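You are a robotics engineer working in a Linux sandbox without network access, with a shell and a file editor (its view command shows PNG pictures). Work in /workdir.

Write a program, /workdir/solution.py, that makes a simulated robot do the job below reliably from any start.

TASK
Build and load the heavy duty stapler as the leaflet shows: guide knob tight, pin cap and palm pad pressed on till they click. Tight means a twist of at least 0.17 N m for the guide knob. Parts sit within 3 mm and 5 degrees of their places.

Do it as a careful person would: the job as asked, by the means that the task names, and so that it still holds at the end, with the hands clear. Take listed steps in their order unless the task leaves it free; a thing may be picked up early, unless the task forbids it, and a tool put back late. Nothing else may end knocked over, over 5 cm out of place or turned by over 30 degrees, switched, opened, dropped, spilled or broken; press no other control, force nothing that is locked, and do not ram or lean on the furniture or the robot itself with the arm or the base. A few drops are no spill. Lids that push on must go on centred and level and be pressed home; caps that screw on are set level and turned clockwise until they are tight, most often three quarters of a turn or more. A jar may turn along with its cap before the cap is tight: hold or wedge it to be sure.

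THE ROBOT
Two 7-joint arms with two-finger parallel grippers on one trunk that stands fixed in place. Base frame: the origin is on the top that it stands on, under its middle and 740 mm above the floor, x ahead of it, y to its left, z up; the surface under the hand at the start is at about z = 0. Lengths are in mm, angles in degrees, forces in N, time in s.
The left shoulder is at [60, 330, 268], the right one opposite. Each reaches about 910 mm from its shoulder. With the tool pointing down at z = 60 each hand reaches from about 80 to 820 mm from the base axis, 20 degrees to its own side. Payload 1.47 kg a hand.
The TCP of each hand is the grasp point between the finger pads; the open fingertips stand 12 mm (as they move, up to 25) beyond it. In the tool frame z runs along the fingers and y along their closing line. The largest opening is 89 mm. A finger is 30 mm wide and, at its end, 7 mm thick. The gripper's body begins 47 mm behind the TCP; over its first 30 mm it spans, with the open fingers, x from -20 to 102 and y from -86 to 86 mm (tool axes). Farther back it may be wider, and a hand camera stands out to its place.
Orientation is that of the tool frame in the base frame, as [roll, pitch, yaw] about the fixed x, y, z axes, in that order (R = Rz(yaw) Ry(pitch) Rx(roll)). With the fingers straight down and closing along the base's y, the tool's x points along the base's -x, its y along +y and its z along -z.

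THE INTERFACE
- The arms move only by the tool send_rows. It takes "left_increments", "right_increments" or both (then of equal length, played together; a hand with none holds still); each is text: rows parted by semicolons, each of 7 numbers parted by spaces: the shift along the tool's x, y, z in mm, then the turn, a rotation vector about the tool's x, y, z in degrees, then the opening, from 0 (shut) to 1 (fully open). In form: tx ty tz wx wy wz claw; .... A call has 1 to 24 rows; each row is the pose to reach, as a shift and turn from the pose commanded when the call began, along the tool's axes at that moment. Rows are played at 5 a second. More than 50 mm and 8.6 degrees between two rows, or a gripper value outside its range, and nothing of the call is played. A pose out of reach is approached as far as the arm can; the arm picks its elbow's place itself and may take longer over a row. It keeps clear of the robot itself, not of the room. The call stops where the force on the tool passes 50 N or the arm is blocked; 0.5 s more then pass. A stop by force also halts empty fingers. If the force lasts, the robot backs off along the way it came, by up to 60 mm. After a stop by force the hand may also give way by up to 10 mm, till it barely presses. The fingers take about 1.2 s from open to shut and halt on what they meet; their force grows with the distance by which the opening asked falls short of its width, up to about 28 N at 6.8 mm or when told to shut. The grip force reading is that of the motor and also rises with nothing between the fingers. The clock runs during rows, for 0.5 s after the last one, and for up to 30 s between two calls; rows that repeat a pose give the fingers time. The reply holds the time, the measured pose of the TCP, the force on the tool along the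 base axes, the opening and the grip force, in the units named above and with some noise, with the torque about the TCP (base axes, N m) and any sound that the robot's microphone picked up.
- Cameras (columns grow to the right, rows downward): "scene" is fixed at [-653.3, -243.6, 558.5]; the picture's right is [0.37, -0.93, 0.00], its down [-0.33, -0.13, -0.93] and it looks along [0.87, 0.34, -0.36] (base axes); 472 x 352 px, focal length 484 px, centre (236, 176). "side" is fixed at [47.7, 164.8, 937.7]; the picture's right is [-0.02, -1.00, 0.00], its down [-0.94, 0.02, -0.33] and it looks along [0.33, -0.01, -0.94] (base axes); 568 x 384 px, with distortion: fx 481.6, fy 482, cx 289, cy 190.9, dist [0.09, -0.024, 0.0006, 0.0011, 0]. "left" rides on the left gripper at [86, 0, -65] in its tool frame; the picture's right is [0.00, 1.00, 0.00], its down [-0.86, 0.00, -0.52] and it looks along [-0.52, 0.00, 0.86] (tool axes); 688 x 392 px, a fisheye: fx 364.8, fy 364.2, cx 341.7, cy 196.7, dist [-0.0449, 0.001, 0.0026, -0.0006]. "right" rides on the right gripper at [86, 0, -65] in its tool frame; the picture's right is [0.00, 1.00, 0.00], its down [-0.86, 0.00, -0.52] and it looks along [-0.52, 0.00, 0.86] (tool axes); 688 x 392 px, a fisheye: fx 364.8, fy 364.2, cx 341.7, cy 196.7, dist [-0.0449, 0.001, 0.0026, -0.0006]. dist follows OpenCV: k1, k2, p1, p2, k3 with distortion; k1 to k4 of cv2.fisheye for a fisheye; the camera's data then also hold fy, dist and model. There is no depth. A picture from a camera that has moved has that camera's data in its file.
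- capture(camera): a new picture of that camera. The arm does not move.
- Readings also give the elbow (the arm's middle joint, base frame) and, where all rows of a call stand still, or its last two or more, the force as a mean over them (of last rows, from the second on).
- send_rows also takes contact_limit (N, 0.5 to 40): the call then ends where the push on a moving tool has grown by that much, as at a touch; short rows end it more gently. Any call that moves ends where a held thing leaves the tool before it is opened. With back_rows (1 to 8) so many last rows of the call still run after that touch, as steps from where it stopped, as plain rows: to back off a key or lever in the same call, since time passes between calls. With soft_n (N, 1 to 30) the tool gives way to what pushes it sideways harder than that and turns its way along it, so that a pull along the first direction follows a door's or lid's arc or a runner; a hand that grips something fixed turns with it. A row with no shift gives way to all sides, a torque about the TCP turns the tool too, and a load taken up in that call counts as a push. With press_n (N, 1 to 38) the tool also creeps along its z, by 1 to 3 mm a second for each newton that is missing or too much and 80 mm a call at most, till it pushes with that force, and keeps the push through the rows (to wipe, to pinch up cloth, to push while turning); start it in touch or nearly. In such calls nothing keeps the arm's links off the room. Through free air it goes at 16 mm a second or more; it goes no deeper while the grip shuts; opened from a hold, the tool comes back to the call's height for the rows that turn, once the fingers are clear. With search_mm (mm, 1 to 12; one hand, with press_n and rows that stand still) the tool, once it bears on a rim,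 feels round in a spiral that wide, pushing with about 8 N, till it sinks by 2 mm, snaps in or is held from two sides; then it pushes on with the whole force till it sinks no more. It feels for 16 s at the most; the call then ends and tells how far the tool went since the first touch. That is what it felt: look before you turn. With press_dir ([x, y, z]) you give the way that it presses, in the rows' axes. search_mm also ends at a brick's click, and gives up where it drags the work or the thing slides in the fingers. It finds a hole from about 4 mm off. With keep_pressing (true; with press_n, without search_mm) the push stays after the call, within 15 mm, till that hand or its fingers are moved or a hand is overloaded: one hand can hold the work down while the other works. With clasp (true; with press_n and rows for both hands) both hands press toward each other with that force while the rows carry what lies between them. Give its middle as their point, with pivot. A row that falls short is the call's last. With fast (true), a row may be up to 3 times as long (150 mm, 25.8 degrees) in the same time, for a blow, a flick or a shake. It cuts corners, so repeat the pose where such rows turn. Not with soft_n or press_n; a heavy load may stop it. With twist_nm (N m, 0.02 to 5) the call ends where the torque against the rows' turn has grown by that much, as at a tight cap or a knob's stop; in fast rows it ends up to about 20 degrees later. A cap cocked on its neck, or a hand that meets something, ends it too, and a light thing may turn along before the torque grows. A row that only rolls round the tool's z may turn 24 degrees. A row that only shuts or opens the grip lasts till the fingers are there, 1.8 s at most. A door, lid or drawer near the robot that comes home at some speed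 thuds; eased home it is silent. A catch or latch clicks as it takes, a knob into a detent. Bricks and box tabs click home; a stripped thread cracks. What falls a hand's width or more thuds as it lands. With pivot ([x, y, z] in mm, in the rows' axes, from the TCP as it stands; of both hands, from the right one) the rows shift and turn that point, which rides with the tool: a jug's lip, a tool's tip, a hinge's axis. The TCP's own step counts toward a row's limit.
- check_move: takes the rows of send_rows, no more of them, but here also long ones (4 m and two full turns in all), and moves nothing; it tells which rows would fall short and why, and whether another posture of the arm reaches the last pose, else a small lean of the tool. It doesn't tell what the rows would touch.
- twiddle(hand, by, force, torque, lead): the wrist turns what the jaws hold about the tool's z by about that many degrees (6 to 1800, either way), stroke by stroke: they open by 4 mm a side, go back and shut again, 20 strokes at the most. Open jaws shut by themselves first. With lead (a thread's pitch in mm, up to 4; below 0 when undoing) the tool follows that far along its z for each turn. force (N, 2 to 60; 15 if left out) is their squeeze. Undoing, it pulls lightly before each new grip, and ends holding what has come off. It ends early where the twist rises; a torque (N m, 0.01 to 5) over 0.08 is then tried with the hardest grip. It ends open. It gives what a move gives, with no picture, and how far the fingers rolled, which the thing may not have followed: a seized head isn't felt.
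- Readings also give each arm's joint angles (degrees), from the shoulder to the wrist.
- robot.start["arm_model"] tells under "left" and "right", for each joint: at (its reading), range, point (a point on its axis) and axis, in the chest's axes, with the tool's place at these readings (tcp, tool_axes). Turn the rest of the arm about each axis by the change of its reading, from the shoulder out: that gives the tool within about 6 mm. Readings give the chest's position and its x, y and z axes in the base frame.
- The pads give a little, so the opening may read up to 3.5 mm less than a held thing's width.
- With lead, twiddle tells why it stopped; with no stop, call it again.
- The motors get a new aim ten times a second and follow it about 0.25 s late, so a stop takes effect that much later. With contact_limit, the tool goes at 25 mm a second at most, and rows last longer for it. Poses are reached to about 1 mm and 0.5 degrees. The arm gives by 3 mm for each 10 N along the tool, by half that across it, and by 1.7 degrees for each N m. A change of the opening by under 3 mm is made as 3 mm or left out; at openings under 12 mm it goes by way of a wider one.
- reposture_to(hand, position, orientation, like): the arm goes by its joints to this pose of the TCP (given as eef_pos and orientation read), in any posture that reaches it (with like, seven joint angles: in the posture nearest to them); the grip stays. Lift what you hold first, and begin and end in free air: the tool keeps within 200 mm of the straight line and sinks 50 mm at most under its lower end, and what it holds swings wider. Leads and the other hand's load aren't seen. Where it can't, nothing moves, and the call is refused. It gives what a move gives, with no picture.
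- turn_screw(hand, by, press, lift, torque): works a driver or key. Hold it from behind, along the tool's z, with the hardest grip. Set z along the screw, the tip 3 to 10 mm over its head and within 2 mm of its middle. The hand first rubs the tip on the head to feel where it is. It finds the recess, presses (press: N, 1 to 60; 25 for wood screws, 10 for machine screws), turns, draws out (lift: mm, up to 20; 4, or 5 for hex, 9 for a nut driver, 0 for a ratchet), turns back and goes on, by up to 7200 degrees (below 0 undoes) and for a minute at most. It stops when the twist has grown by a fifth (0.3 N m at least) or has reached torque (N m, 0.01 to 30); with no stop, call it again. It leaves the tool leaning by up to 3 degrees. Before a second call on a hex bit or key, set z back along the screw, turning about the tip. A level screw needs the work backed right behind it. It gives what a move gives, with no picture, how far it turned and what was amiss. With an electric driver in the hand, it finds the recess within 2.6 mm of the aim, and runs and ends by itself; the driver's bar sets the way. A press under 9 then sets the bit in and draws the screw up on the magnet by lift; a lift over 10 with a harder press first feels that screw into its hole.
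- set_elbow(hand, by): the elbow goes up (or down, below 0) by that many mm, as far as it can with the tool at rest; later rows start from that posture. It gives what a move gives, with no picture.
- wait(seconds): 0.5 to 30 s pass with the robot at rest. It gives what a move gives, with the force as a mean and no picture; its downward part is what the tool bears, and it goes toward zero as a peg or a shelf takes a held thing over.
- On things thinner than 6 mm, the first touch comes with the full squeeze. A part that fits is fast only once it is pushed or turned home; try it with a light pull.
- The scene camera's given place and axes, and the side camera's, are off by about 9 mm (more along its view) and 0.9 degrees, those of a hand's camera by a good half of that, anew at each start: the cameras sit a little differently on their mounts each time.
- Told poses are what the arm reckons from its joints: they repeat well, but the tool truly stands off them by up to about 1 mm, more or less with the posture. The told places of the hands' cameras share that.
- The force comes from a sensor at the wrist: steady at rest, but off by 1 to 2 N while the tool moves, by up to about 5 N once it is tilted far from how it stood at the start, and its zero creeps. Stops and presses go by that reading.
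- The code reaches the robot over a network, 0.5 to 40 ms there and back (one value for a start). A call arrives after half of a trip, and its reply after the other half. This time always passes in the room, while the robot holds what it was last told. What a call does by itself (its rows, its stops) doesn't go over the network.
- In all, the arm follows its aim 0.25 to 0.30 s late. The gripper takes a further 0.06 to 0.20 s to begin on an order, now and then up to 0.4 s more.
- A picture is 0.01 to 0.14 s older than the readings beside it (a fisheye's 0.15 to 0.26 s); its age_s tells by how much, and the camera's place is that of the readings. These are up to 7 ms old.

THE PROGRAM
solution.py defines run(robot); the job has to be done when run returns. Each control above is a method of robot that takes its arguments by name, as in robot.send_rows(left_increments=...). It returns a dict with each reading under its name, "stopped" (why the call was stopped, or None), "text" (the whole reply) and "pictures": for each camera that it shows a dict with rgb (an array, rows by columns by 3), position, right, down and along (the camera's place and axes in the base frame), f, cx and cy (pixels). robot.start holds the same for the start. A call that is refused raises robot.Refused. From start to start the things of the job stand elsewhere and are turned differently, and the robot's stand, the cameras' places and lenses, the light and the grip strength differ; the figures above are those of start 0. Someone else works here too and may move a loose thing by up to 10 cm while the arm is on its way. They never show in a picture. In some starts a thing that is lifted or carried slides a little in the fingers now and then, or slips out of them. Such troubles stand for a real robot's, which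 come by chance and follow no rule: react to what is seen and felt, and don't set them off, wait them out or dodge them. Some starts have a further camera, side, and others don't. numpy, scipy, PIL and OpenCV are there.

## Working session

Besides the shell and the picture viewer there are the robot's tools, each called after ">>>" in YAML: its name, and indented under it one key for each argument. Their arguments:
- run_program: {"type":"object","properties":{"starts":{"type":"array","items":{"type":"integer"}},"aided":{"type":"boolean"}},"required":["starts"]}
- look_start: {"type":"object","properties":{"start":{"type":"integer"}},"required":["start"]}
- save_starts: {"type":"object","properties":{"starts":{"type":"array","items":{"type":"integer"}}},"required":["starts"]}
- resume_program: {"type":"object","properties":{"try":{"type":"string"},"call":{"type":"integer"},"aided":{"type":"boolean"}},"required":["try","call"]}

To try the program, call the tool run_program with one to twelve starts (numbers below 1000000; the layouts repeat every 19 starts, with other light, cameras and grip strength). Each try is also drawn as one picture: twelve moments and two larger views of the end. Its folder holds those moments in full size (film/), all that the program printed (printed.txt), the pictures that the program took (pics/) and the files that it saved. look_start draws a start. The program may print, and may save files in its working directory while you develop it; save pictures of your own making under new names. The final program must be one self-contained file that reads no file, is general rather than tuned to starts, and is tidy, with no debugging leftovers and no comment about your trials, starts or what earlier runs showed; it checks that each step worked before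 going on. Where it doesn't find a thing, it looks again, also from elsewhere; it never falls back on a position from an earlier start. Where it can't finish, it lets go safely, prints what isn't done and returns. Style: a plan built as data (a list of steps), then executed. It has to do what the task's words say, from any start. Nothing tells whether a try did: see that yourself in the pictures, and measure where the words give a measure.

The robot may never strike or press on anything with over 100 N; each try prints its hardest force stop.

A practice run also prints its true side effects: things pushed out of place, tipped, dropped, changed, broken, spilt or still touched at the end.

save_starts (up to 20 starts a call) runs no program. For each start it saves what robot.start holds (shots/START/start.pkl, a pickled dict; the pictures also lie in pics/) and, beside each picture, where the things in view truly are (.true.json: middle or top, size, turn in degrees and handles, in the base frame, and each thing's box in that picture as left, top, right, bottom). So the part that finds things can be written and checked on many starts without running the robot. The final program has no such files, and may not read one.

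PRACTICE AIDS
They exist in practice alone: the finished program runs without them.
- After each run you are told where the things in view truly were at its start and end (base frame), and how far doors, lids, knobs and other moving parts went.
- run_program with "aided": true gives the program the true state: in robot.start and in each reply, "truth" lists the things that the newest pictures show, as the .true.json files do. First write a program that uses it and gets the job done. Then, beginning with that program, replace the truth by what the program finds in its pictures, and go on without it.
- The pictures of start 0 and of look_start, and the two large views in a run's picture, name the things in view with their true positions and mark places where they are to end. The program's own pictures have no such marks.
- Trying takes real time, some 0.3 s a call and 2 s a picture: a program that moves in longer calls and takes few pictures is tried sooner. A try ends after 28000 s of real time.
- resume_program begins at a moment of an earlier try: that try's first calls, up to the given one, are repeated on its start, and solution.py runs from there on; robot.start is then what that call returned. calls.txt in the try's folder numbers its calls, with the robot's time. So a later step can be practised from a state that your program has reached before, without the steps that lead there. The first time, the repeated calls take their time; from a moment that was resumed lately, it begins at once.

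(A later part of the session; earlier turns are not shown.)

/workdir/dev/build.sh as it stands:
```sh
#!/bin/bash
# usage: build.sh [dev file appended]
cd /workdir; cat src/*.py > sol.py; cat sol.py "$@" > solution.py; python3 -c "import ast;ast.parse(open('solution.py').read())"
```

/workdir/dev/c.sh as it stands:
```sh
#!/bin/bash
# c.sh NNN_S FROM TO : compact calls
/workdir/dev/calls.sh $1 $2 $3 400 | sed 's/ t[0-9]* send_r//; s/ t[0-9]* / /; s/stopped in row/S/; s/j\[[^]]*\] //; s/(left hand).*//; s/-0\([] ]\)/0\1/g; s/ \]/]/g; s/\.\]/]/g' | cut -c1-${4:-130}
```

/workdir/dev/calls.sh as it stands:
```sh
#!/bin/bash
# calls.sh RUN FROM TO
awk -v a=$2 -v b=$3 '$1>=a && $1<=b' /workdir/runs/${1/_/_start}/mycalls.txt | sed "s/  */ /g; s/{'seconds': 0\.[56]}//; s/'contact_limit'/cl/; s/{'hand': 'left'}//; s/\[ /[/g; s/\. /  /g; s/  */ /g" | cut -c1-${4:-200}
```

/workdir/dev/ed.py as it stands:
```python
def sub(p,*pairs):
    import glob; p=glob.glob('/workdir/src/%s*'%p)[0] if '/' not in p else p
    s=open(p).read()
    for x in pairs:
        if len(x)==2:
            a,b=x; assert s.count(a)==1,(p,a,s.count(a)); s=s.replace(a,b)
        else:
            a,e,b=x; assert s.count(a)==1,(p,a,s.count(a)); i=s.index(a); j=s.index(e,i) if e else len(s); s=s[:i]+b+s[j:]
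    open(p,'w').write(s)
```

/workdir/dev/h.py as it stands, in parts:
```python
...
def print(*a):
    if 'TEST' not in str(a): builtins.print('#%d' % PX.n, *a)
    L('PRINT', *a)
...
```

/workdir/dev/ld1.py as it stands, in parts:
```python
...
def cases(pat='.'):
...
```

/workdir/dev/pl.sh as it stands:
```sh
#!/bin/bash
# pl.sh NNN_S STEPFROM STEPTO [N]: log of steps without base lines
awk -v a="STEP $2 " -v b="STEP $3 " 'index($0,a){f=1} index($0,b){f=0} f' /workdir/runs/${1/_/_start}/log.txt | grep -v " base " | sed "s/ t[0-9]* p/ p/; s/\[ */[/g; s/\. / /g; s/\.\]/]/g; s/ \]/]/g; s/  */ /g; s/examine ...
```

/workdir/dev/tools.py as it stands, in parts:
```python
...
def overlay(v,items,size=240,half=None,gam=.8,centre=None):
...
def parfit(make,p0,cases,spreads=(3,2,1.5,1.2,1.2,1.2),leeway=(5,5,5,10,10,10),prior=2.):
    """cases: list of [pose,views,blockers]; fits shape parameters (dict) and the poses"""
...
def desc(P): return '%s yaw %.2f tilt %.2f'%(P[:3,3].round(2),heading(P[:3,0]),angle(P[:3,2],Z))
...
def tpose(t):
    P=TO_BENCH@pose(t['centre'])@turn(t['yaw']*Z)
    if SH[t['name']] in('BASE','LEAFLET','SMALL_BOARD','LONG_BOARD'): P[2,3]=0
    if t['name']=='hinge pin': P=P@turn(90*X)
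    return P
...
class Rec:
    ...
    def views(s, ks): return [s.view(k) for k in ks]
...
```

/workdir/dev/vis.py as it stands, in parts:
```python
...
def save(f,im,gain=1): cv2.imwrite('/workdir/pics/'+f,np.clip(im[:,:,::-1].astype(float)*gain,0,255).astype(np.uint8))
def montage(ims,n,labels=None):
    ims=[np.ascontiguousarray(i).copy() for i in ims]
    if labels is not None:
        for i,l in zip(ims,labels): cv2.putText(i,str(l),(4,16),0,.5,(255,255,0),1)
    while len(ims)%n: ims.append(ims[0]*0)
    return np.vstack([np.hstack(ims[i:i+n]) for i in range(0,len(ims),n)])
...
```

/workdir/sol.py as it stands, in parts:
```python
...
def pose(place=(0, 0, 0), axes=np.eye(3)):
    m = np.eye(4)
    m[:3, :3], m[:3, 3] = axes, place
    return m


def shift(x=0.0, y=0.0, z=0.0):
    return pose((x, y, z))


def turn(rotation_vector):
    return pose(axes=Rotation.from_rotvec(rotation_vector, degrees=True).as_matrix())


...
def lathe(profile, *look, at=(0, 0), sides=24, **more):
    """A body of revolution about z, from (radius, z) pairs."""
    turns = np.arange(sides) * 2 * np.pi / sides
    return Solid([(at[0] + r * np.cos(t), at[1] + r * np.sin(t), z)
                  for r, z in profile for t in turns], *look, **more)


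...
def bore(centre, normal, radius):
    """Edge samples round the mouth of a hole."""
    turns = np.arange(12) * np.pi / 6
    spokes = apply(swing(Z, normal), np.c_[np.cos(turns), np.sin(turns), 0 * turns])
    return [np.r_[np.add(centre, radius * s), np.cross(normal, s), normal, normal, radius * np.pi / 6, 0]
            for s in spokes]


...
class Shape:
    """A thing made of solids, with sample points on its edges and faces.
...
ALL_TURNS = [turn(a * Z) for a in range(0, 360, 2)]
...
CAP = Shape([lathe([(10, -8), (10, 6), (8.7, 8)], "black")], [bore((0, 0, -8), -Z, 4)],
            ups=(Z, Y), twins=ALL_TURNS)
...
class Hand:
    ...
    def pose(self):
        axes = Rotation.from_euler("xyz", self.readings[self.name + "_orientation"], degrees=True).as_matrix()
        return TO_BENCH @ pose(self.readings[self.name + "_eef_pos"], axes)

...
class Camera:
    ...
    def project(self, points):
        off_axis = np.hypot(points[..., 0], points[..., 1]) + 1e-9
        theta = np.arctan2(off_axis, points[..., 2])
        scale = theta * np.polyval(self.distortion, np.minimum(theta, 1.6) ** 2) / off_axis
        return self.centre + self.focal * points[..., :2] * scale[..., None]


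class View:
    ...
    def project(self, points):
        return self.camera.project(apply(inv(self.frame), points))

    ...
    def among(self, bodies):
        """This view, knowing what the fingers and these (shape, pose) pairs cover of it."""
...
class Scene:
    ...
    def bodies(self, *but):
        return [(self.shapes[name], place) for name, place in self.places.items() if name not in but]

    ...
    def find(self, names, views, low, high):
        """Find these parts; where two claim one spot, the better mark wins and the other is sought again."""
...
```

```bash
cd /workdir && for s in 1140 1208 1269 1294 1321 1331 1367; do dev/pl.sh 032_$s 10 11 60 | grep HOME | grep cap; done; cat dev/py; dev/py <<'E'
ims=[]
for s,k in (('1187',126),('1249',135),('1285',126),('1140',None)):
    R=Rec('032_'+s)
    if k is None: k=R.find('pin cap','check')[0]
    sc=R.at(k+2); H=sc.places['base']@STEP['pin cap'].home
    for v in R.views(range(k,k+3)):
        ims.append(overlay(v,[(CAP,H@shift(z=1000))],size=260,half=70,centre=v.project(H[:3,3])))
save('a.png',montage(ims,6))
E
```

```text
#1215 p159 ex pin cap 0.44 [25 0 0] [-381.9 270.7 68.4] err[0.7 -0.1 0.4] tilt 90/90 HOME [0.1 0.5 0.5] 178.0
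#1494 p228 ex pin cap 0.46 [26 0 0] [-378.2 267.9 68.8] err[1.6 -0.1 0.8] tilt 90/90 HOME [-0 -0 0.7] 179.2
#1091 p137 ex pin cap 0.48 [30 0 4] [-373.7 264.9 68.5] err[-1 -0.3 0.5] tilt 90/90 HOME [-0.8 0.8 0.6] 2.3
#1052 p138 ex pin cap 0.46 [27 0 0] [-366.4 266.1 67.1] err[-0.1 0.3 -0.9] tilt 90/90 HOME [-0.1 0.7 -0.7] 1.2
#1100 p142 ex pin cap 0.57 [33 0 0] [-355 265.9 68.8] err[0 0 0.8] tilt 90/90 HOME [0.2 -0.3 0.9] 179.7
#1209 p165 ex pin cap 0.63 [36 0 0] [-350 263.9 67.4] err[0 0.1 -0.6] tilt 90/90 HOME [-0.3 0.8 -0.9] 0.4
#1024 p139 ex pin cap 0.61 [35 0 0] [-369 256 68.9] err[0.8 0.7 0.9] tilt 90/90 HOME [-0 0.1 0.8] 179.0
#!/bin/bash
# py [args] < script : run with tools imported
export OMP_NUM_THREADS=1 OPENBLAS_NUM_THREADS=1; cd /workdir/dev; f=$(mktemp /workdir/dev/tmp_XXXX.py); (echo "from tools import *"; cat) > $f; python3 $f "$@"; rm $f
```

View /workdir/pics/a.png

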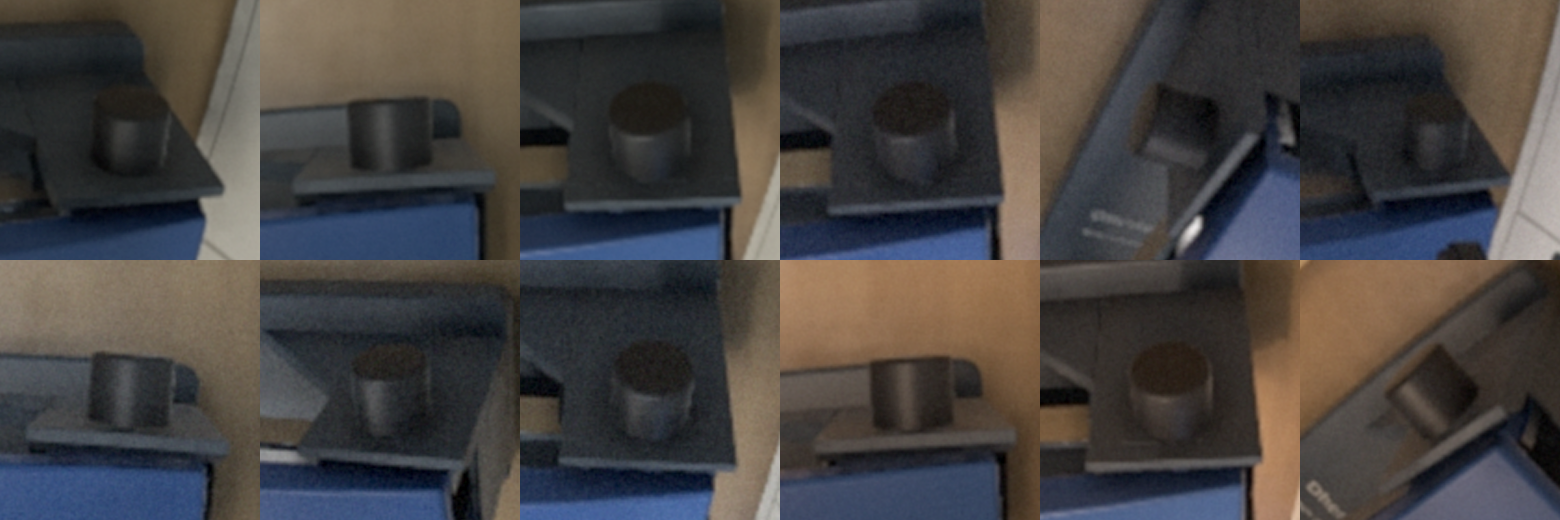

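```bash
cd /workdir && dev/c.sh 032_1167 1000 1030 230; echo; dev/c.sh 032_1187 918 940 230; echo;  dev/c.sh 032_1249 1012 1042 230
```

```text
1000 [-457.4 137.8 40.5] f[-0.1 -0.4 -0.4] t[10 -1 0] w20.0 
1001 {cl: 9} [-457.4 137.1 60.4] f[0 -0.3 -0.7] t[11 -1 0] w20.0 
1002 [-457.4 137.1 60.4] f[0 -0.3 -0.7] t[11 0 1] w20.0 R [0.3 282.7 420.1] f[0.3 0.6 0.1] t[-8 4 -1] w0.0 
1003 repost {'hand': 'right'} [-457.7 137.1 60.5] f[-0.1 -0.1 -0.8] t[7 -1 1] w20.0 
1004 [-457.4 137.1 60.4] f[0 -0.3 -0.7] t[8 0 1] w20.0 R [-273.2 275.3 84.4] f[0.2 0.5 -0.1] t[-2 6 -1] w0.0 
1005 {cl: 5} [-457.4 137.1 60.4] f[0 -0.3 -0.7] t[7 -1 0] w20.0 R [-272.9 274.9 43.7] f[0.3 0.2 0.2] t[-1 4 -1] w0.0 
1006 wait [-457.4 137.1 60.4] f[0 -0.2 -0.8] t[8 0 1] w20.0 
1007 {cl: 3} [-457.4 137.1 60.4] f[-0.1 -0.2 -0.7] t[8 0 1] w20.0 R [-289.4 275.6 44.5] f[0.5 0.6 0] t[-6 6 -1] w0.0 S 11 (right hand): the force on the tool change 
1008 [-436.8 269.1 117.5] f[0.1 -0.4 -0.8] t[11 -4 5] w20.0 
1009 [-419.2 288 108.4] f[-0.1 -0.4 -0.8] t[5 -9 4] w20.0 
1010 [-425.5 274.4 98] f[0.1 -0.4 -0.2] t[4 0 6] w20.0 
1011 wait [-425.5 274.4 98] f[0.1 -0.3 -0.1] t[5 1 5] w20.0 
1013 wait [-425.5 274.4 98] f[0.1 -0.3 -0.2] t[3 3 5] w20.0 
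1014 {cl: 4} [-424.8 274.4 74.6] f[0.1 -0.4 -0.5] t[4 0 7] w20.0 
1015 {cl: 4} [-404.1 272.6 73.6] f[-0.4 0 -0.3] t[1 0 4] w20.0 S 11 
1016 [-404 272.5 73.5] f[-0.1 -0.3 -0.2] t[2 1 4] w26.0 
1017 [-405.9 266.2 112.6] f[0.1 -0.6 -0.4] t[7 -4 9] w26.0 
1018 [-405.9 266.2 112.6] f[0.1 -0.6 -0.6] t[8 -6 11] w0.0 
1019 [-426.5 274.9 106.1] f[0.1 -0.3 -0.9] t[4 -5 3] w0.0 
1020 {cl: 5} [-426.5 275.1 75.5] f[0.1 -0.5 -0.7] t[4 -4 6] w0.0 
1021 wait [-426.6 275.1 75.5] f[0.2 -0.5 -0.6] t[5 -2 6] w0.0 
1022 {cl: 3} [-414.5 274.9 75.9] f[-0.7 -0.3 -0.6] t[4 -2 4] w0.0 S 9 
1023 [-415.9 274.8 75.7] f[0.2 -0.4 -1.3] t[3 -11 4] w0.0 R [-283.8 275.2 41.8] f[7.6 -0.9 0] t[4 30 7] w0.0 S 1 
1024 [-415.4 275.3 75.6] f[0 -0.5 -0.5] t[6 -4 8] w0.0 R [-276.5 275.6 206.6] f[0.7 0.4 0.3] t[-3 10 -1] w0.0 
1025 repost {'hand': 'right'} [-415.1 275.5 75.5] f[0.1 -0.5 -0.5] t[4 -4 6] w0.0 
1026 [-415.4 275.3 75.5] f[0 -0.5 -0.5] t[5 -4 7] w6.0 
1027 [-414.9 274.9 105.8] f[0.2 -0.6 -0.5] t[4 -1 5] w6.0 
1028 [-414.7 275 199.8] f[0.2 -0.6 0.1] t[6 0 6] w6.0 
1029 repost [-379.9 210.4 199.7] f[0.1 -0.8 -0.8] t[11 0 1] w6.0 
1030 wait [-380 210.7 199.9] f[0 -0.8 -0.8] t[11 -1 1] w6.0 

918 {cl: 4} [-416.8 251.5 73.3] f[-0.2 -1.1 0.1] t[14 0 7] w20.1 
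919 {cl: 4} [-395.3 252.4 73.2] f[-0.8 -1.1 -0.2] t[14 -1 9] w20.1 S 12 
920 [-395.3 252.4 73.1] f[-0.3 -1.1 0] t[13 -2 8] w26.0 
921 [-396.5 245.4 112.2] f[0 -1.2 0.2] t[14 -1 9] w26.0 
922 [-396.5 245.4 112.2] f[-0.1 -1.1 0.1] t[15 -1 9] w0.0 
923 [-417.9 251.9 105.8] f[-0.2 -0.7 0.1] t[13 0 5] w0.0 
924 {cl: 5} [-418.7 252.3 75.9] f[-0.1 -0.9 0.2] t[15 1 4] w0.0 
925 wait [-418.7 252.3 76] f[-0.1 -1 0.3] t[15 4 6] w0.0 
926 {cl: 3} [-405.7 253 75.8] f[-0.8 -0.9 0.4] t[13 2 6] w0.0 S 10 
927 [-406.1 253.4 76.1] f[-2.8 -1 0.2] t[14 4 6] w0.0 R [-279.2 265.6 44.2] f[3.7 0.6 0.9] t[-10 27 0] w0.0 
928 [-406.5 252.9 76.4] f[-4.8 -1.2 0.2] t[14 7 5] w0.0 R [-279.6 265.6 44.1] f[5.9 0.6 2.2] t[-9 32 2] w0.0 
929 [-406.6 253.4 76.1] f[-6.6 -1.3 0.1] t[15 8 5] w0.0 R [-279.9 266 44.3] f[7.4 0.4 2.2] t[-8 35 3] w0.0 
930 [-406.6 253 76.9] f[-8.6 -1.3 0.2] t[13 11 4] w0.0 R [-279.9 265.8 44.4] f[9 1.1 2.4] t[-12 42 3] w0.0 
931 [-406.8 252.9 76.5] f[-10.6 -1.3 0.2] t[13 13 5] w0.0 R [-280.2 265.6 44.5] f[10.8 1.2 2.4] t[-13 43 4] w0.0 
932 [-406.9 253.1 76.4] f[-12.2 -1.3 0.3] t[14 14 6] w0.0 R [-280.4 265.6 44.5] f[13.4 1.2 3.3] t[-11 52 6] w0.0 
933 [-405.8 253.5 76.2] f[-12.7 -1.4 0.4] t[15 19 6] w0.0 R [-280.4 265.7 44.6] f[14.5 0.6 2.4] t[-11 56 8] w0.0 snap
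934 [-405.6 253.3 76] f[-9.7 -1.4 0.3] t[12 13 5] w0.0 R [-280.2 266.4 45] f[10.3 0.7 1.4] t[-4 44 4] w0.0 
935 [-405.6 253.3 76.3] f[-7.2 -1.7 0.3] t[13 10 4] w0.0 R [-280.2 266.3 46.7] f[5 -0.2 -0.2] t[-1 28 3] w0.0 
936 [-405.7 253.2 76.4] f[-4.1 -0.9 0.3] t[15 5 7] w0.0 R [-280.3 266.6 47.2] f[3.1 0.1 -0.5] t[-2 13 1] w0.0 
937 [-405.6 253.4 76.1] f[-2.8 -0.8 0.3] t[13 5 5] w0.0 R [-280.2 266.5 47.1] f[1.6 0.2 -0.1] t[-4 12 0] w0.0 
938 [-405.7 253.5 76.2] f[-1.2 -0.6 0.3] t[15 1 6] w0.0 R [-280 266.3 47.5] f[0.6 0.2 0.2] t[-7 13 -1] w0.0 
939 [-417.1 252.6 116] f[0 -1 0.2] t[16 1 5] w0.0 
940 [-417.1 252.6 115.9] f[0 -1 0.2] t[16 1 6] w0.0 R [-265.3 266.2 203.9] f[0.7 0.2 0.4] t[-4 12 -1] w0.0 

1012 {cl: 4} [-433.3 245.1 73.3] f[-0.4 -0.8 0.6] t[8 5 9] w20.0 
1013 {cl: 4} [-412.2 247.3 73.4] f[-1.1 -0.6 0.3] t[5 2 3] w20.0 S 12 
1014 [-412.2 247.3 73.3] f[-0.6 -0.5 0.5] t[4 4 3] w26.0 
1015 [-412.7 239.9 112.9] f[-0.2 -0.8 0.5] t[8 4 7] w26.0 
1016 [-412.7 239.9 112.9] f[-0.3 -0.7 0.4] t[8 3 7] w0.0 
1017 [-434.2 245.5 105.4] f[-0.5 -0.5 0] t[9 1 5] w0.0 
1018 {cl: 5} [-435.1 246.1 74.6] f[-0.7 -0.6 0.5] t[8 0 6] w0.0 
1019 wait [-435.1 246.1 74.7] f[-0.6 -0.7 0.5] t[10 1 6] w0.0 
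1020 {cl: 3} [-422.9 247.4 75.1] f[-1.4 -1.3 0.7] t[11 0 8] w0.0 S 10 
1021 [-423.3 247.6 75.3] f[-3.2 -1.2 0.4] t[13 3 9] w0.0 R [-296.7 264.5 43.4] f[2.9 -0.2 1.5] t[11 8 -3] w0.0 
1022 [-424.1 247.3 76] f[-5.3 -1.1 0.5] t[9 5 6] w0.0 R [-297.4 264 43.2] f[5.4 0.1 2.7] t[8 18 -1] w0.0 
1023 [-423.9 247 75.9] f[-7 -1.1 0.5] t[8 8 6] w0.0 R [-297.3 264 43.3] f[6.5 0.5 2] t[10 20 -1] w0.0 
1024 [-424.2 247 76.4] f[-9.2 -1.3 0.3] t[6 8 4] w0.0 R [-297.7 263.8 43.2] f[9 0.7 2.8] t[8 30 0] w0.0 
1025 [-424.3 247.1 75.9] f[-10.6 -1.6 0.4] t[4 13 3] w0.0 R [-297.8 263.8 43.3] f[10.8 0.5 2.5] t[6 35 1] w0.0 
1026 [-424.1 247.3 75.9] f[-12.2 -1.7 0.3] t[6 9 4] w0.0 R [-297.7 263.6 43.4] f[12.9 0.9 2.4] t[6 44 2] w0.0 
1027 [-424.1 247.7 76.5] f[-14 -2 0.2] t[8 10 7] w0.0 R [-297.6 263.4 43.2] f[14.8 1.6 2.5] t[4 51 2] w0.0 
1028 [-424.1 247.8 75.8] f[-15.4 -2.3 0.4] t[11 18 9] w0.0 R [-297.6 263.4 43.4] f[15.5 1.3 1.8] t[4 49 3] w0.0 
1029 [-424 247.6 76.5] f[-16.7 -2.3 0.4] t[11 15 8] w0.0 R [-297.6 263.4 43.2] f[19 1.7 2.8] t[3 61 5] w0.0 
1030 [-424 247.6 76] f[-18.1 -2.2 0.2] t[5 23 5] w0.0 R [-297.6 263.4 43.3] f[21.2 2.1 2.9] t[1 70 5] w0.0 
1031 [-423.9 247.7 76] f[-20.1 -2.2 0.2] t[9 23 9] w0.0 R [-297.7 263.5 43.3] f[21.2 2.2 2.8] t[2 70 5] w0.0 
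1032 [-423.9 247.8 75.8] f[-21.2 -2.9 0.2] t[8 28 8] w0.0 R [-297.5 263.3 44] f[23 1.5 3] t[-1 78 7] w0.0 
1033 [-423.7 248.1 75.8] f[-23 -4 0.3] t[11 27 8] w0.0 R [-297.6 263.5 44.1] f[23.6 2.9 2.5] t[1 77 6] w0.0 
1034 [-423.5 247.8 75.6] f[-25.6 -3.4 0.3] t[8 33 8] w0.0 R [-298.1 263.3 44.6] f[25.9 2.7 2.7] t[0 82 6] w0.0 
1035 [-422.7 247.9 75.9] f[-26.4 -2.8 0.3] t[6 34 7] w0.0 R [-298 263.5 44.6] f[28.8 2.9 3.6] t[-3 95 9] w0.0 snap
1036 [-422.2 248.1 75.6] f[-22.8 -3.2 0.2] t[8 27 5] w0.0 R [-297.1 263.6 44.9] f[19 2.1 -2.1] t[3 52 4] w0.0 
1037 [-422.2 248.3 75.4] f[-18.4 -1.9 0.2] t[6 19 4] w0.0 R [-297.1 263.6 44.7] f[13.7 1.8 -3.9] t[6 30 0] w0.0 
1038 [-422.4 248.5 75.1] f[-13.4 -2.8 0] t[1 11 -2] w0.0 R [-297.3 262.8 46.8] f[9.9 0.9 -0.5] t[10 27 -1] w0.0 
1039 [-422.4 248.5 75.1] f[-9.3 -1.3 0.1] t[3 4 1] w0.0 R [-297.6 262.8 47.5] f[4.8 0.6 -0.7] t[7 8 -4] w0.0 
1040 [-422.4 248.5 74.8] f[-6.4 -2.3 0.5] t[6 -1 0] w0.0 R [-297.6 262.6 48.8] f[2.6 0.2 -0.4] t[8 3 -3] w0.0 
1041 [-422.4 248.2 74.7] f[-4 -0.9 1.3] t[4 -1 1] w0.0 R [-297.6 263.1 49.2] f[2.5 -0.4 -0.7] t[13 1 -3] w0.0 
1042 [-422.4 248.1 74.9] f[-2.9 -1 0.2] t[5 1 1] w0.0 R [-297.3 263.2 49.4] f[1.7 -0.3 0.2] t[11 2 -4] w0.0 
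```

```bash
cd /workdir && cat runs/032_start1167/printed.txt | cut -c1-500; sed -n '1018,1026p' runs/032_start1167/calls.txt | cut -c1-400; dev/calls.sh 032_1167 1018 1024 400; ls runs/032_start1167 runs/032_start1167/film; dev/c.sh 032_1167 1294 1340 230 | tail -22
```

```text
#88 anvil: it is no longer where it was
#1023 pin cap: the left hand was stopped: stopped in row 1 (left hand): the force on the tool passed its limit at 52 N (the readings are from after the stop); the commanded pose is now the measured one
#1339 pin cap: the left hand was stopped: stopped in row 3 (right hand): the arm was blocked; the commanded pose is now the measured one
#1643 pin cap: it did not click
#1766 pin cap: the hinge pin has left its place
#2039 pin cap: the left hand was stopped: stopped in row 3 (right hand): the arm was blocked; the commanded pose is now the measured one
#2043 FAILED pin cap
#2043 t2989 pics 284 real 4415 cpu 347
1018 1522.6 s send_rows
1019 1525.6 s send_rows
1020 1527.8 s send_rows
1021 1528.9 s wait
1022 1531.4 s send_rows
1023 1531.9 s send_rows
1024 1534.9 s send_rows
1025 1536.7 s reposture_to
1026 1537.8 s send_rows
1018 t1523 send_r [-405.9 266.2 112.6] f[0.1 -0.6 -0.6] t[8 -6 11.] w0.0 j[15 28 -6 107 46 81 24] 
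1019 t1526 send_r [-426.5 274.9 106.1] f[0.1 -0.3 -0.9] t[4 -5 3.] w0.0 j[19 30 -8 101 36 79 37] 
1020 t1528 send_r {cl: 5} [-426.5 275.1 75.5] f[0.1 -0.5 -0.7] t[4 -4 6.] w0.0 j[19 33 -8 101 37 76 35] 
1021 t1529 wait [-426.6 275.1 75.5] f[0.2 -0.5 -0.6] t[5 -2 6.] w0.0 j[19 33 -8 101 37 76 35] 
1022 t1531 send_r {cl: 3} [-414.5 274.9 75.9] f[-0.7 -0.3 -0.6] t[4 -2 4.] w0.0 j[20 32 -7 104 38 75 36] stopped in row 9 (left hand): the force on the tool changed 
1023 t1532 send_r [-415.9 274.8 75.7] f[0.2 -0.4 -1.3] t[3 -11 4.] w0.0 j[20 32 -7 104 38 74 36] R [-283.8 275.2 41.8] f[7.6 -0.9 0 ] t[4 30 7.] w0.0 stopped in row 1 (left hand): the force on the tool passed i 
1024 t1535 send_r [-415.4 275.3 75.6] f[-0 -0.5 -0.5] t[6 -4 8.] w0.0 j[20 32 -7 103 38 75 36] R [-276.5 275.6 206.6] f[0.7 0.4 0.3] t[-3 10 -1.] w0.0 
runs/032_start1167:
calls.txt
chunk_0000.pkl
chunk_0040.pkl
chunk_0080.pkl
chunk_0120.pkl
chunk_0160.pkl
chunk_0200.pkl
chunk_0240.pkl
chunk_0280.pkl
film
film.png
log.pkl
log.txt
mycalls.txt
pics
printed.txt
solution.py
state_0.pkl
state_1.pkl
state_10.pkl
state_2.pkl
state_3.pkl
state_4.pkl
state_5.pkl
state_6.pkl
state_7.pkl
state_8.pkl
state_9.pkl

runs/032_start1167/film:
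00_0s.png
01_95s.png
02_153s.png
03_301s.png
04_467s.png
05_796s.png
06_992s.png
07_1355s.png
08_1671s.png
09_2280s.png
10_2662s.png
11_2989s.png
1319 [-402.6 273.1 76.8] f[-23.1 2.1 -0.6] t[5 32 6] w0.0 R [-283.9 273.3 42.9] f[26.5 -0.8 2.6] t[-3 96 20] w0.0 
1320 [-402.6 273.4 76.6] f[-25.3 1.7 -0.3] t[4 35 6] w0.0 R [-284.2 273.2 43.4] f[25.9 -1 2.2] t[2 95 20] w0.0 
1321 [-402.6 273.4 76.8] f[-27 2.4 -0.6] t[6 43 8] w0.0 R [-284.3 273.2 43.2] f[29.9 -1 2.5] t[-3 110 23] w0.0 
1322 [-402.6 273.3 76.7] f[-28 2.6 -1.2] t[5 47 6] w0.0 R [-284.3 273 43.9] f[30 -1.2 2.3] t[1 111 23] w0.0 
1323 [-402.6 273.4 76.6] f[-30.6 2.5 -1.4] t[1 44 7] w0.0 R [-284.4 273.1 44.2] f[32.1 -1.4 2.8] t[4 118 25] w0.0 
1324 [-402.6 273.5 76.6] f[-31.7 1.6 -1.4] t[5 46 3] w0.0 R [-284.3 273.2 44.3] f[35.8 -1.4 4.2] t[-1 132 28] w0.0 
1325 [-402.6 273.6 76.6] f[-33.8 0.8 -0.3] t[1 42 0] w0.0 R [-284.2 273.2 44.4] f[35 -1.4 2.5] t[3 126 28] w0.0 
1326 [-402.5 273.5 76.7] f[-35.4 1.9 -2.2] t[2 50 3] w0.0 R [-284.5 273.2 44.2] f[36.6 -0.7 1.2] t[0 132 27] w0.0 
1327 [-402.4 273.9 77] f[-36.3 1.4 -1] t[9 52 6] w0.0 R [-284.4 273.1 44.2] f[41.2 -1.6 3.7] t[-2 152 33] w0.0 
1328 [-402.5 273.5 76.8] f[-38.6 3.7 -2.2] t[3 51 8] w0.0 R [-284.3 273.2 44.3] f[39.7 -1.6 2.2] t[4 144 32] w0.0 
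1329 [-402.4 273.7 76.9] f[-39.8 2.6 -1.8] t[1 52 6] w0.0 R [-284.3 273 44.3] f[38.7 -2 1.3] t[5 136 31] w0.0 
1330 [-402.3 273.7 76.9] f[-41 2.4 -2] t[6 52 6] w0.0 R [-284.4 272.9 44.2] f[41.2 -1.7 3.9] t[-1 151 32] w0.0 
1331 [-402.3 273.7 76.8] f[-40.7 1.7 -0.6] t[4 48 3] w0.0 R [-284.1 272.9 44.3] f[40.1 -1.8 2.7] t[-1 144 32] w0.0 
1332 [-401.8 273.7 76.5] f[-41.5 2 -0.5] t[4 53 3] w0.0 R [-283.5 273 44.3] f[39.8 -2.1 2.5] t[2 142 31] w0.0 
1333 [-401.6 273.7 76] f[-41.2 2.1 -0.9] t[8 52 5] w0.0 R [-283 273.1 44.5] f[40.5 -2.1 3.4] t[-4 141 33] w0.0 
1334 [-401.6 273.7 76.4] f[-42 2 -0.9] t[4 50 5] w0.0 R [-283.1 273 44.3] f[40.2 -1.1 3.4] t[0 140 32] w0.0 
1335 [-400.9 273.7 76.1] f[-41.2 1.6 -0.7] t[8 51 4] w0.0 R [-282.6 272.8 44.3] f[39 -2.2 1.6] t[-2 139 33] w0.0 
1336 [-400.9 273.7 76.1] f[-41.2 1.7 -0.7] t[4 47 5] w0.0 R [-282.5 272.7 44.3] f[41.3 -1.5 4.5] t[4 145 31] w0.0 
1337 [-399.9 273.9 76.3] f[-41.2 3.4 -0.6] t[2 47 8] w0.0 R [-281.8 272.9 44.2] f[40.6 -2.7 3.7] t[5 144 34] w0.0 
1338 [-399.8 273.9 76.2] f[-41.9 1.5 -0.5] t[6 49 4] w0.0 R [-281.6 272.8 44.3] f[40.2 -1.6 3.5] t[-4 141 31] w0.0 
1339 [-399.3 274.4 76.3] f[-41.7 1.9 -0.8] t[5 -4 8] w0.0 R [-281.4 272.5 45.5] f[39.2 -1.8 2.5] t[-3 16 3] w0.0 S 3 (right hand): the arm was blocked; the comm 
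1340 [-399.3 274 75.8] f[0.3 -0.1 -0.7] t[-1 -1 4] w0.0 R [-269.8 273.2 203.7] f[0.5 0.4 -0.3] t[-4 4 1] w0.0 
```

```bash
cd /workdir && dev/py <<'E'
ims=[]
R=Rec('032_1167')
for ks in ([149,150,151],[183,184,185],[233,234,235],[144,145,146]):
    for v in R.views(ks):
        t=[t for t in v.truth if t['name']=='pin cap'][0]; H=tpose(t)
        ims.append(overlay(v,[(CAP,H@shift(z=1000))],size=260,half=45,centre=v.project(H[:3,3])))
save('a.png',montage(ims,6))
E
dev/c.sh 032_1187 1477 1502 130
```

```text
1477 {cl: 4} [-323.4 20.6 141.6] f[0.4 -0.4 0.4] t[8 6 -6] w37.5 S 12 
1478 [-323.4 20.6 141.5] f[0.4 -0.3 -0.3] t[8 6 -6] w44.0 
1479 [-323.3 20.4 181.5] f[0.3 -0.4 -0.7] t[8 4 -4] w44.0 
1480 [-323.3 20.4 181.4] f[0.3 -0.3 -0.8] t[8 5 -4] w0.0 
1481 [-323.3 19.9 220.4] f[0.5 -0.5 -0.5] t[7 7 -5] w0.0 
1482 repost [-323.7 20.9 220.4] f[0.3 -0.4 -0.9] t[9 5 -5] w0.0 
1483 wait [-323.8 20.9 220.4] f[0.3 -0.4 -0.8] t[8 4 -5] w0.0 
1484 [-324 20.4 195.6] f[0.3 -0.3 -0.8] t[9 6 -6] w0.0 
1485 {cl: 5} [-323.6 20.6 166.2] f[0.3 -0.3 -0.8] t[11 6 -5] w0.0 
1486 wait [-323.6 20.6 166.2] f[0.4 -0.4 -0.7] t[11 6 -5] w0.0 
1487 {cl: 3} [-323.6 21.6 154.6] f[0.4 -0.5 1.2] t[11 6 -5] w0.0 S 9 
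1488 [-323.7 21.2 153.9] f[0.5 -2.2 3.6] t[9 5 -5] w0.0 
1489 [-323.8 20.9 153.9] f[0.4 -0.1 4.9] t[11 6 -5] w0.0 
1490 [-323.9 21.1 153.8] f[0.9 -4.1 8.8] t[2 5 -6] w0.0 
1491 [-323.9 21.1 153.7] f[0.6 -2.5 9.7] t[3 4 -6] w0.0 
1492 [-324.1 21 153.6] f[0.7 -0.8 12.1] t[8 5 -5] w0.0 
1493 [-323.9 21 153.6] f[0.4 -1.8 14.5] t[4 8 -6] w0.0 
1494 [-324 21.1 153.5] f[0.4 -3.3 17] t[1 7 -5] w0.0 
1495 [-324.1 21 153.4] f[0.9 -2.1 19.2] t[5 6 -6] w0.0 
1496 [-324.1 21 153.4] f[0.3 -3.2 22.1] t[1 6 -6] w0.0 
1497 [-324.6 21.2 153.4] f[1 -2 23.4] t[6 4 -4] w0.0 
1498 [-324.3 21.2 153.4] f[0.4 -1.8 25.1] t[6 6 -5] w0.0 
1499 [-324.3 20.4 152.4] f[1.2 -1.9 27.1] t[5 4 -6] w0.0 snap
1500 [-324.1 20.5 152.5] f[-0.1 0.8 20.7] t[11 6 -5] w0.0 
1501 [-323.9 20.2 152.6] f[-0.8 2.9 16.1] t[16 9 -4] w0.0 
1502 [-323.9 20.5 152.8] f[-0.7 3.1 10.8] t[18 9 -1] w0.0 
```

View /workdir/pics/a.png

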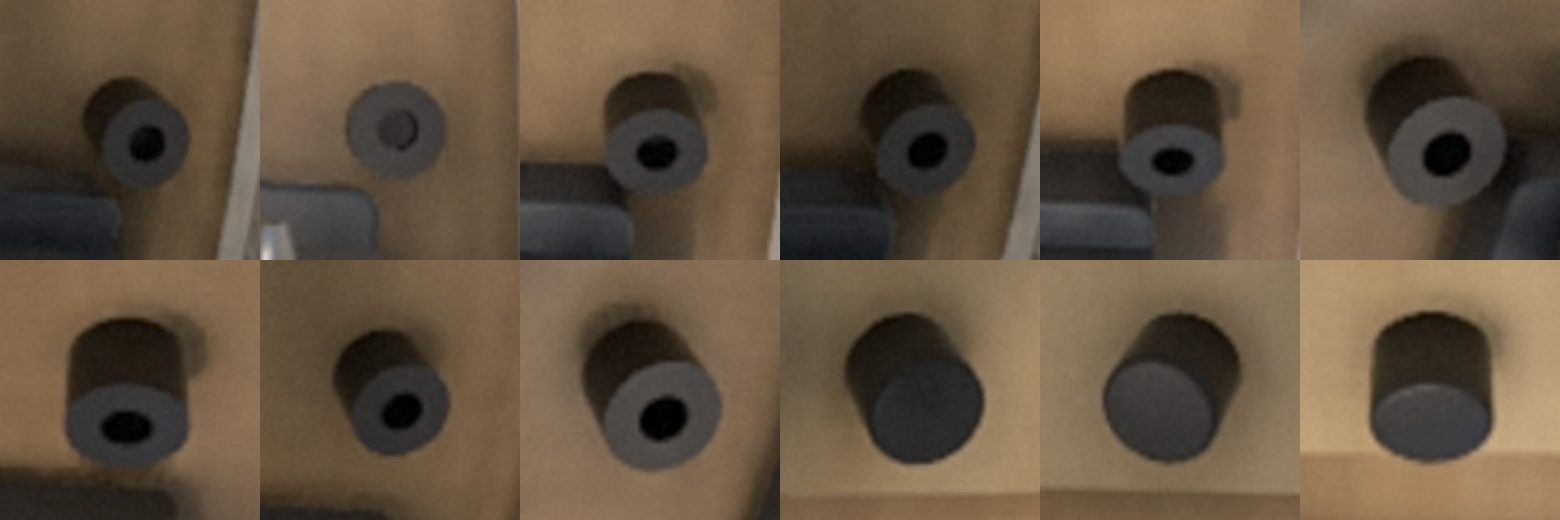

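```bash
cd /workdir && dev/py <<'E'
R=Rec('032_1167'); cases=[]
for ks,fl in (([149,150,151],1),([183,184,185],1),([233,234,235],1),([144,145,146],0),([216,217,218],2),([197,198,199],2)):
    V=R.views(ks); t=[t for t in V[0].truth if t['name']=='pin cap'][0]; sc=R.at(ks[-1]+1)
    print(t)
    P=sc.places.get('pin cap', tpose(t))
    if fl==1: P=pose(tpose(t)[:3,3])@turn(180*X)
    if fl==0: P=pose(tpose(t)[:3,3])
    cases.append([P,[v.among(sc.bodies('pin cap')) for v in V],None])
P0=[c[0].copy() for c in cases]
def make(r,h,cr,cz,b): return Shape([lathe([(r,-h),(r,h-cz),(r-cr,h)],'black')],[bore((0,0,-h),-Z,b)],ups=(Z,Y,-Z))
S=parfit(make,dict(r=10,h=8,cr=1,cz=1,b=4),cases,leeway=(5,5,5,2,2,10))
for c,p in zip(cases,P0): print(desc(c[0]),desc(p))
save('a.png',montage([overlay(v,[(S,c[0])],size=260,half=45) for c in cases for v in c[1]],6))
E
```

```text
{'name': 'pin cap', 'centre': [485.0, 66.0, 8.0], 'size': [20.0, 20.0, 16.0], 'yaw': -67.0, 'tilt': 180, 'foot_top_z': [0.0, 16.0]}
{'name': 'pin cap', 'centre': [485.0, 66.0, 8.0], 'size': [20.0, 20.0, 16.0], 'yaw': -67.0, 'tilt': 180, 'foot_top_z': [0.0, 16.0]}
{'name': 'pin cap', 'centre': [487.0, 84.0, 8.0], 'size': [20.0, 20.0, 16.0], 'yaw': -93.0, 'tilt': 180, 'foot_top_z': [0.0, 16.0]}
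{'name': 'pin cap', 'centre': [424.0, 222.0, 16.0], 'size': [20.0, 20.0, 16.0], 'yaw': -135.0, 'tilt': 0, 'foot_top_z': [8.0, 24.0]}
{'name': 'pin cap', 'centre': [375.0, 530.0, 10.0], 'size': [20.0, 20.0, 16.0], 'yaw': -91.0, 'tilt': 88, 'foot_top_z': [-4.0, 24.0]}
{'name': 'pin cap', 'centre': [509.0, 98.0, 10.0], 'size': [20.0, 20.0, 16.0], 'yaw': 12.0, 'tilt': 88, 'foot_top_z': [-4.0, 24.0]}
r=9.84(0.03) h=7.84(0.07) cr=0.99(0.57) cz=0.47(0.15) b=4.00(0.09) med|r| 0.24
[-389.94  296.89    8.99] yaw 0.23 tilt 179.66 [-389.62  296.28    8.  ] yaw 0.00 tilt 180.00
[-389.78  296.87    8.7 ] yaw -1.96 tilt 179.27 [-389.62  296.28    8.  ] yaw 0.00 tilt 180.00
[-403.96  284.52    8.57] yaw -2.88 tilt 179.53 [-403.76  284.96    8.  ] yaw 0.00 tilt 180.00
[-457.22  143.22   16.11] yaw -4.49 tilt 0.08 [-456.79  142.84   16.  ] yaw 0.00 tilt 0.00
[-640.22 -109.53   10.08] yaw -135.08 tilt 89.93 [-640.24 -109.61   10.31] yaw -135.92 tilt 90.00
[-429.49  290.11   10.48] yaw 149.27 tilt 88.58 [-429.57  290.16   10.64] yaw 149.56 tilt 90.00
```

View /workdir/pics/a.png

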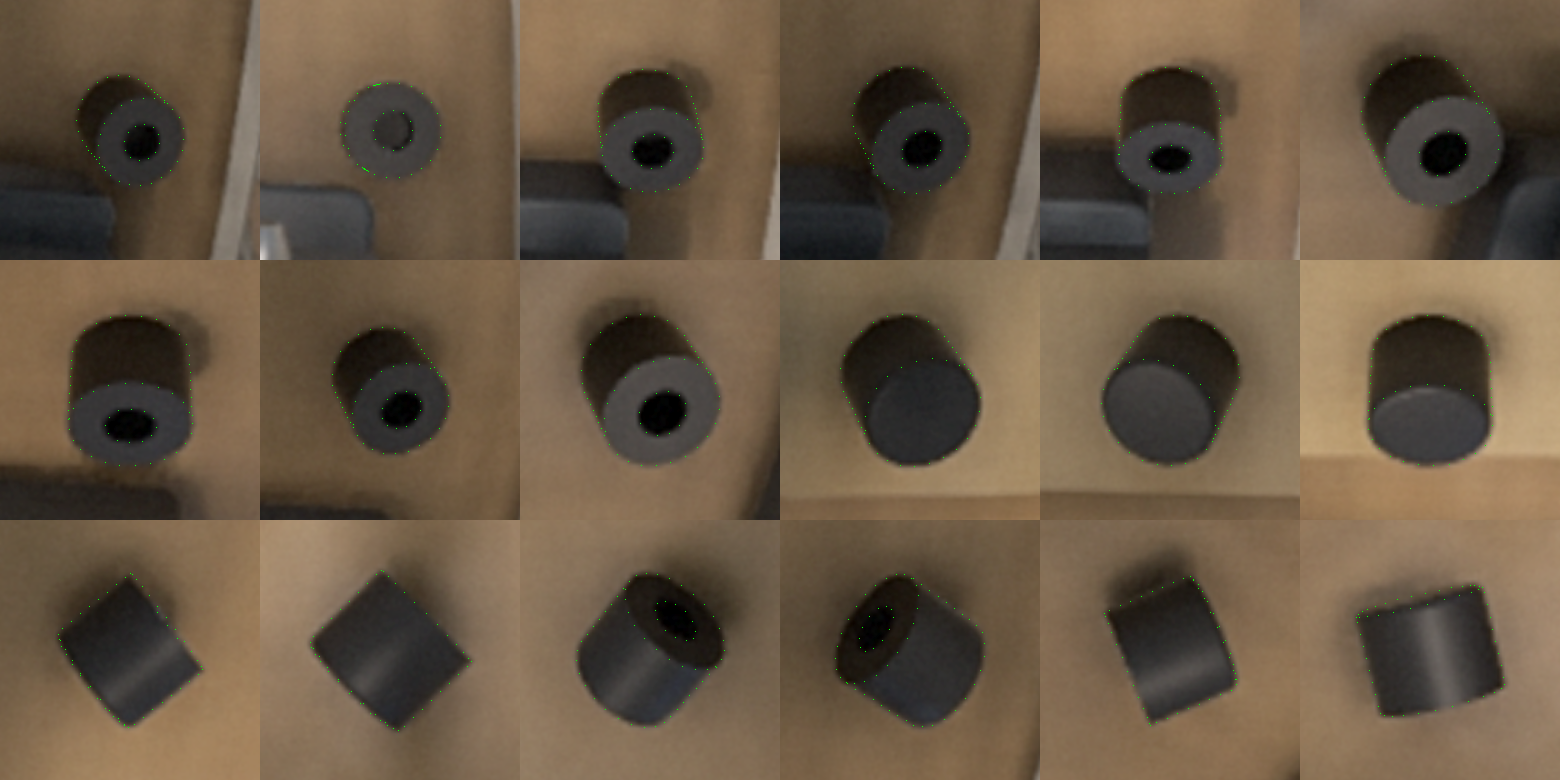

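```bash
cd /workdir/dev && cp -r ../src src_032 && python3 - <<'E'
from ed import sub
sub('20',('''CAP = Shape([lathe([(10, -8), (10, 6), (8.7, 8)], "black")], [bore((0, 0, -8), -Z, 4)],
            ups=(Z, Y), twins=ALL_TURNS)''','''CAP = Shape([lathe([(10, -8), (10, 8)], "black", 0.5)], [bore((0, 0, -8), -Z, 4)], ups=(Z, Y, -Z), twins=ALL_TURNS,
            stripes=[np.r_[-8 * Z, -Z, 1.3 * m[:3, 0]] for m in ALL_TURNS[:90:15]])'''),
('shows grooves or a coil','shows grooves, a hole or a coil'))
E
bash build.sh; cat e1.py p2.sh; du -sh ../runs/* | awk '$1 ~ /M/' | tr '\n' ' '
```

```text
# offline examine of all close-view groups: e1.py NAME-REGEX RUNS...
from tools import *
np.set_printoptions(precision=0)
def groups(r):
    k=0
    while k<len(r.P):
        p=r.P[k]
        if 'close_views' in p['by'] and 'calibrate' not in p['by'] and ('locate' in p['by'] or 'check' in p['by']) and k+2<len(r.P):
            n=1
            while k+n<len(r.P) and r.P[k+n]['by']==p['by'] and all(np.array_equal(r.P[k+n]['places'].get(x),p['places'][x]) for x in p['places']): n+=1
            yield list(range(k,k+n)),'check' in p['by']; k+=n
        else: k+=1
if __name__=='__main__':
  for d in sys.argv[2:]:
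    r=Rec(d); o=[]
    for ks,chk in groups(r):
        n=r.P[ks[0]]['step']
        if not re.search(sys.argv[1],n) or n not in r.P[ks[0]]['places']: continue
        sc=r.at(ks[0]); m,P=sc.examine(n,r.views(ks)); e=r.terr(ks[-1:],n,P); t=[t for t in r.P[ks[-1]]['truth'] if TN.get(t['name'],t['name']) in n]
        fl=n=='magazine' and angle(P[:3,1],tpose(t[0])[:3,1])>90
        o.append('%s%s %.2f%s%s'%(n.split()[-1][:3],'*'*chk,m,' ERR%s'%(e is not None and round(norm(e))) if e is None or norm(e)>2.2 else '',' FLIP'*int(fl)))
    print(d,', '.join(o),flush=True)
#!/bin/bash
# p2.sh "script args" RUNNO : runs the script on all starts of that run, 2 at a time
export OMP_NUM_THREADS=1 OPENBLAS_NUM_THREADS=1; cd /workdir/dev; c="$1"; shift
for r in "$@"; do ls -d ../runs/${r}_*; done | sed 's#.*/##; s/start//' | xargs -P2 -n1 python3 $c 2>&1
1.4M	../runs/005_start19 1.4M	../runs/006_start19 1.4M	../runs/007_start1 1.3M	../runs/007_start10 1.4M	../runs/007_start12 1.4M	../runs/007_start2 1.4M	../runs/007_start7 1.4M	../runs/007_start8 6.7M	../runs/008_start5 4.4M	../runs/009_start5 13M	../runs/010_start5 6.0M	../runs/011_start5 9.1M	../runs/012_start5 6.7M	../runs/013_start5 2.6M	../runs/014_start5 2.5M	../runs/015_start5 4.8M	../runs/016_start5 5.7M	../runs/017_start5 2.6M	../runs/018_start5 3.3M	../runs/019_start5 3.5M	../runs/020_start5 3.2M	../runs/021_start5 3.9M	../runs/022_start5 1.7M	../runs/023_start5 4.0M	../runs/024_start5 1.5M	../runs/025_start5 1.5M	../runs/026_start16 1.5M	../runs/026_start5 21M	../runs/027_start16 1.6M	../runs/027_start5 9.8M	../runs/028_start5 1.6M	../runs/029_start0 1.6M	../runs/029_start1 1.6M	../runs/029_start10 1.6M	../runs/029_start16 1.6M	../runs/029_start2 25M	../runs/029_start3 1.6M	../runs/029_start4 40M	../runs/029_start7 1.7M	../runs/030_start16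 19M	../runs/031_start11 33M	../runs/031_start12 20M	../runs/031_start13 19M	../runs/031_start14 4.2M	../runs/031_start15 176M	../runs/031_start17 42M	../runs/031_start18 41M	../runs/031_start3 42M	../runs/031_start6 43M	../runs/031_start7 18M	../runs/031_start8 18M	../runs/031_start9 165M	../runs/032_start1140 227M	../runs/032_start1167 191M	../runs/032_start1187 210M	../runs/032_start1208 173M	../runs/032_start1229 251M	../runs/032_start1249 162M	../runs/032_start1269 269M	../runs/032_start1285 147M	../runs/032_start1294 173M	../runs/032_start1321 192M	../runs/032_start1331 151M	../runs/032_start1367 
```

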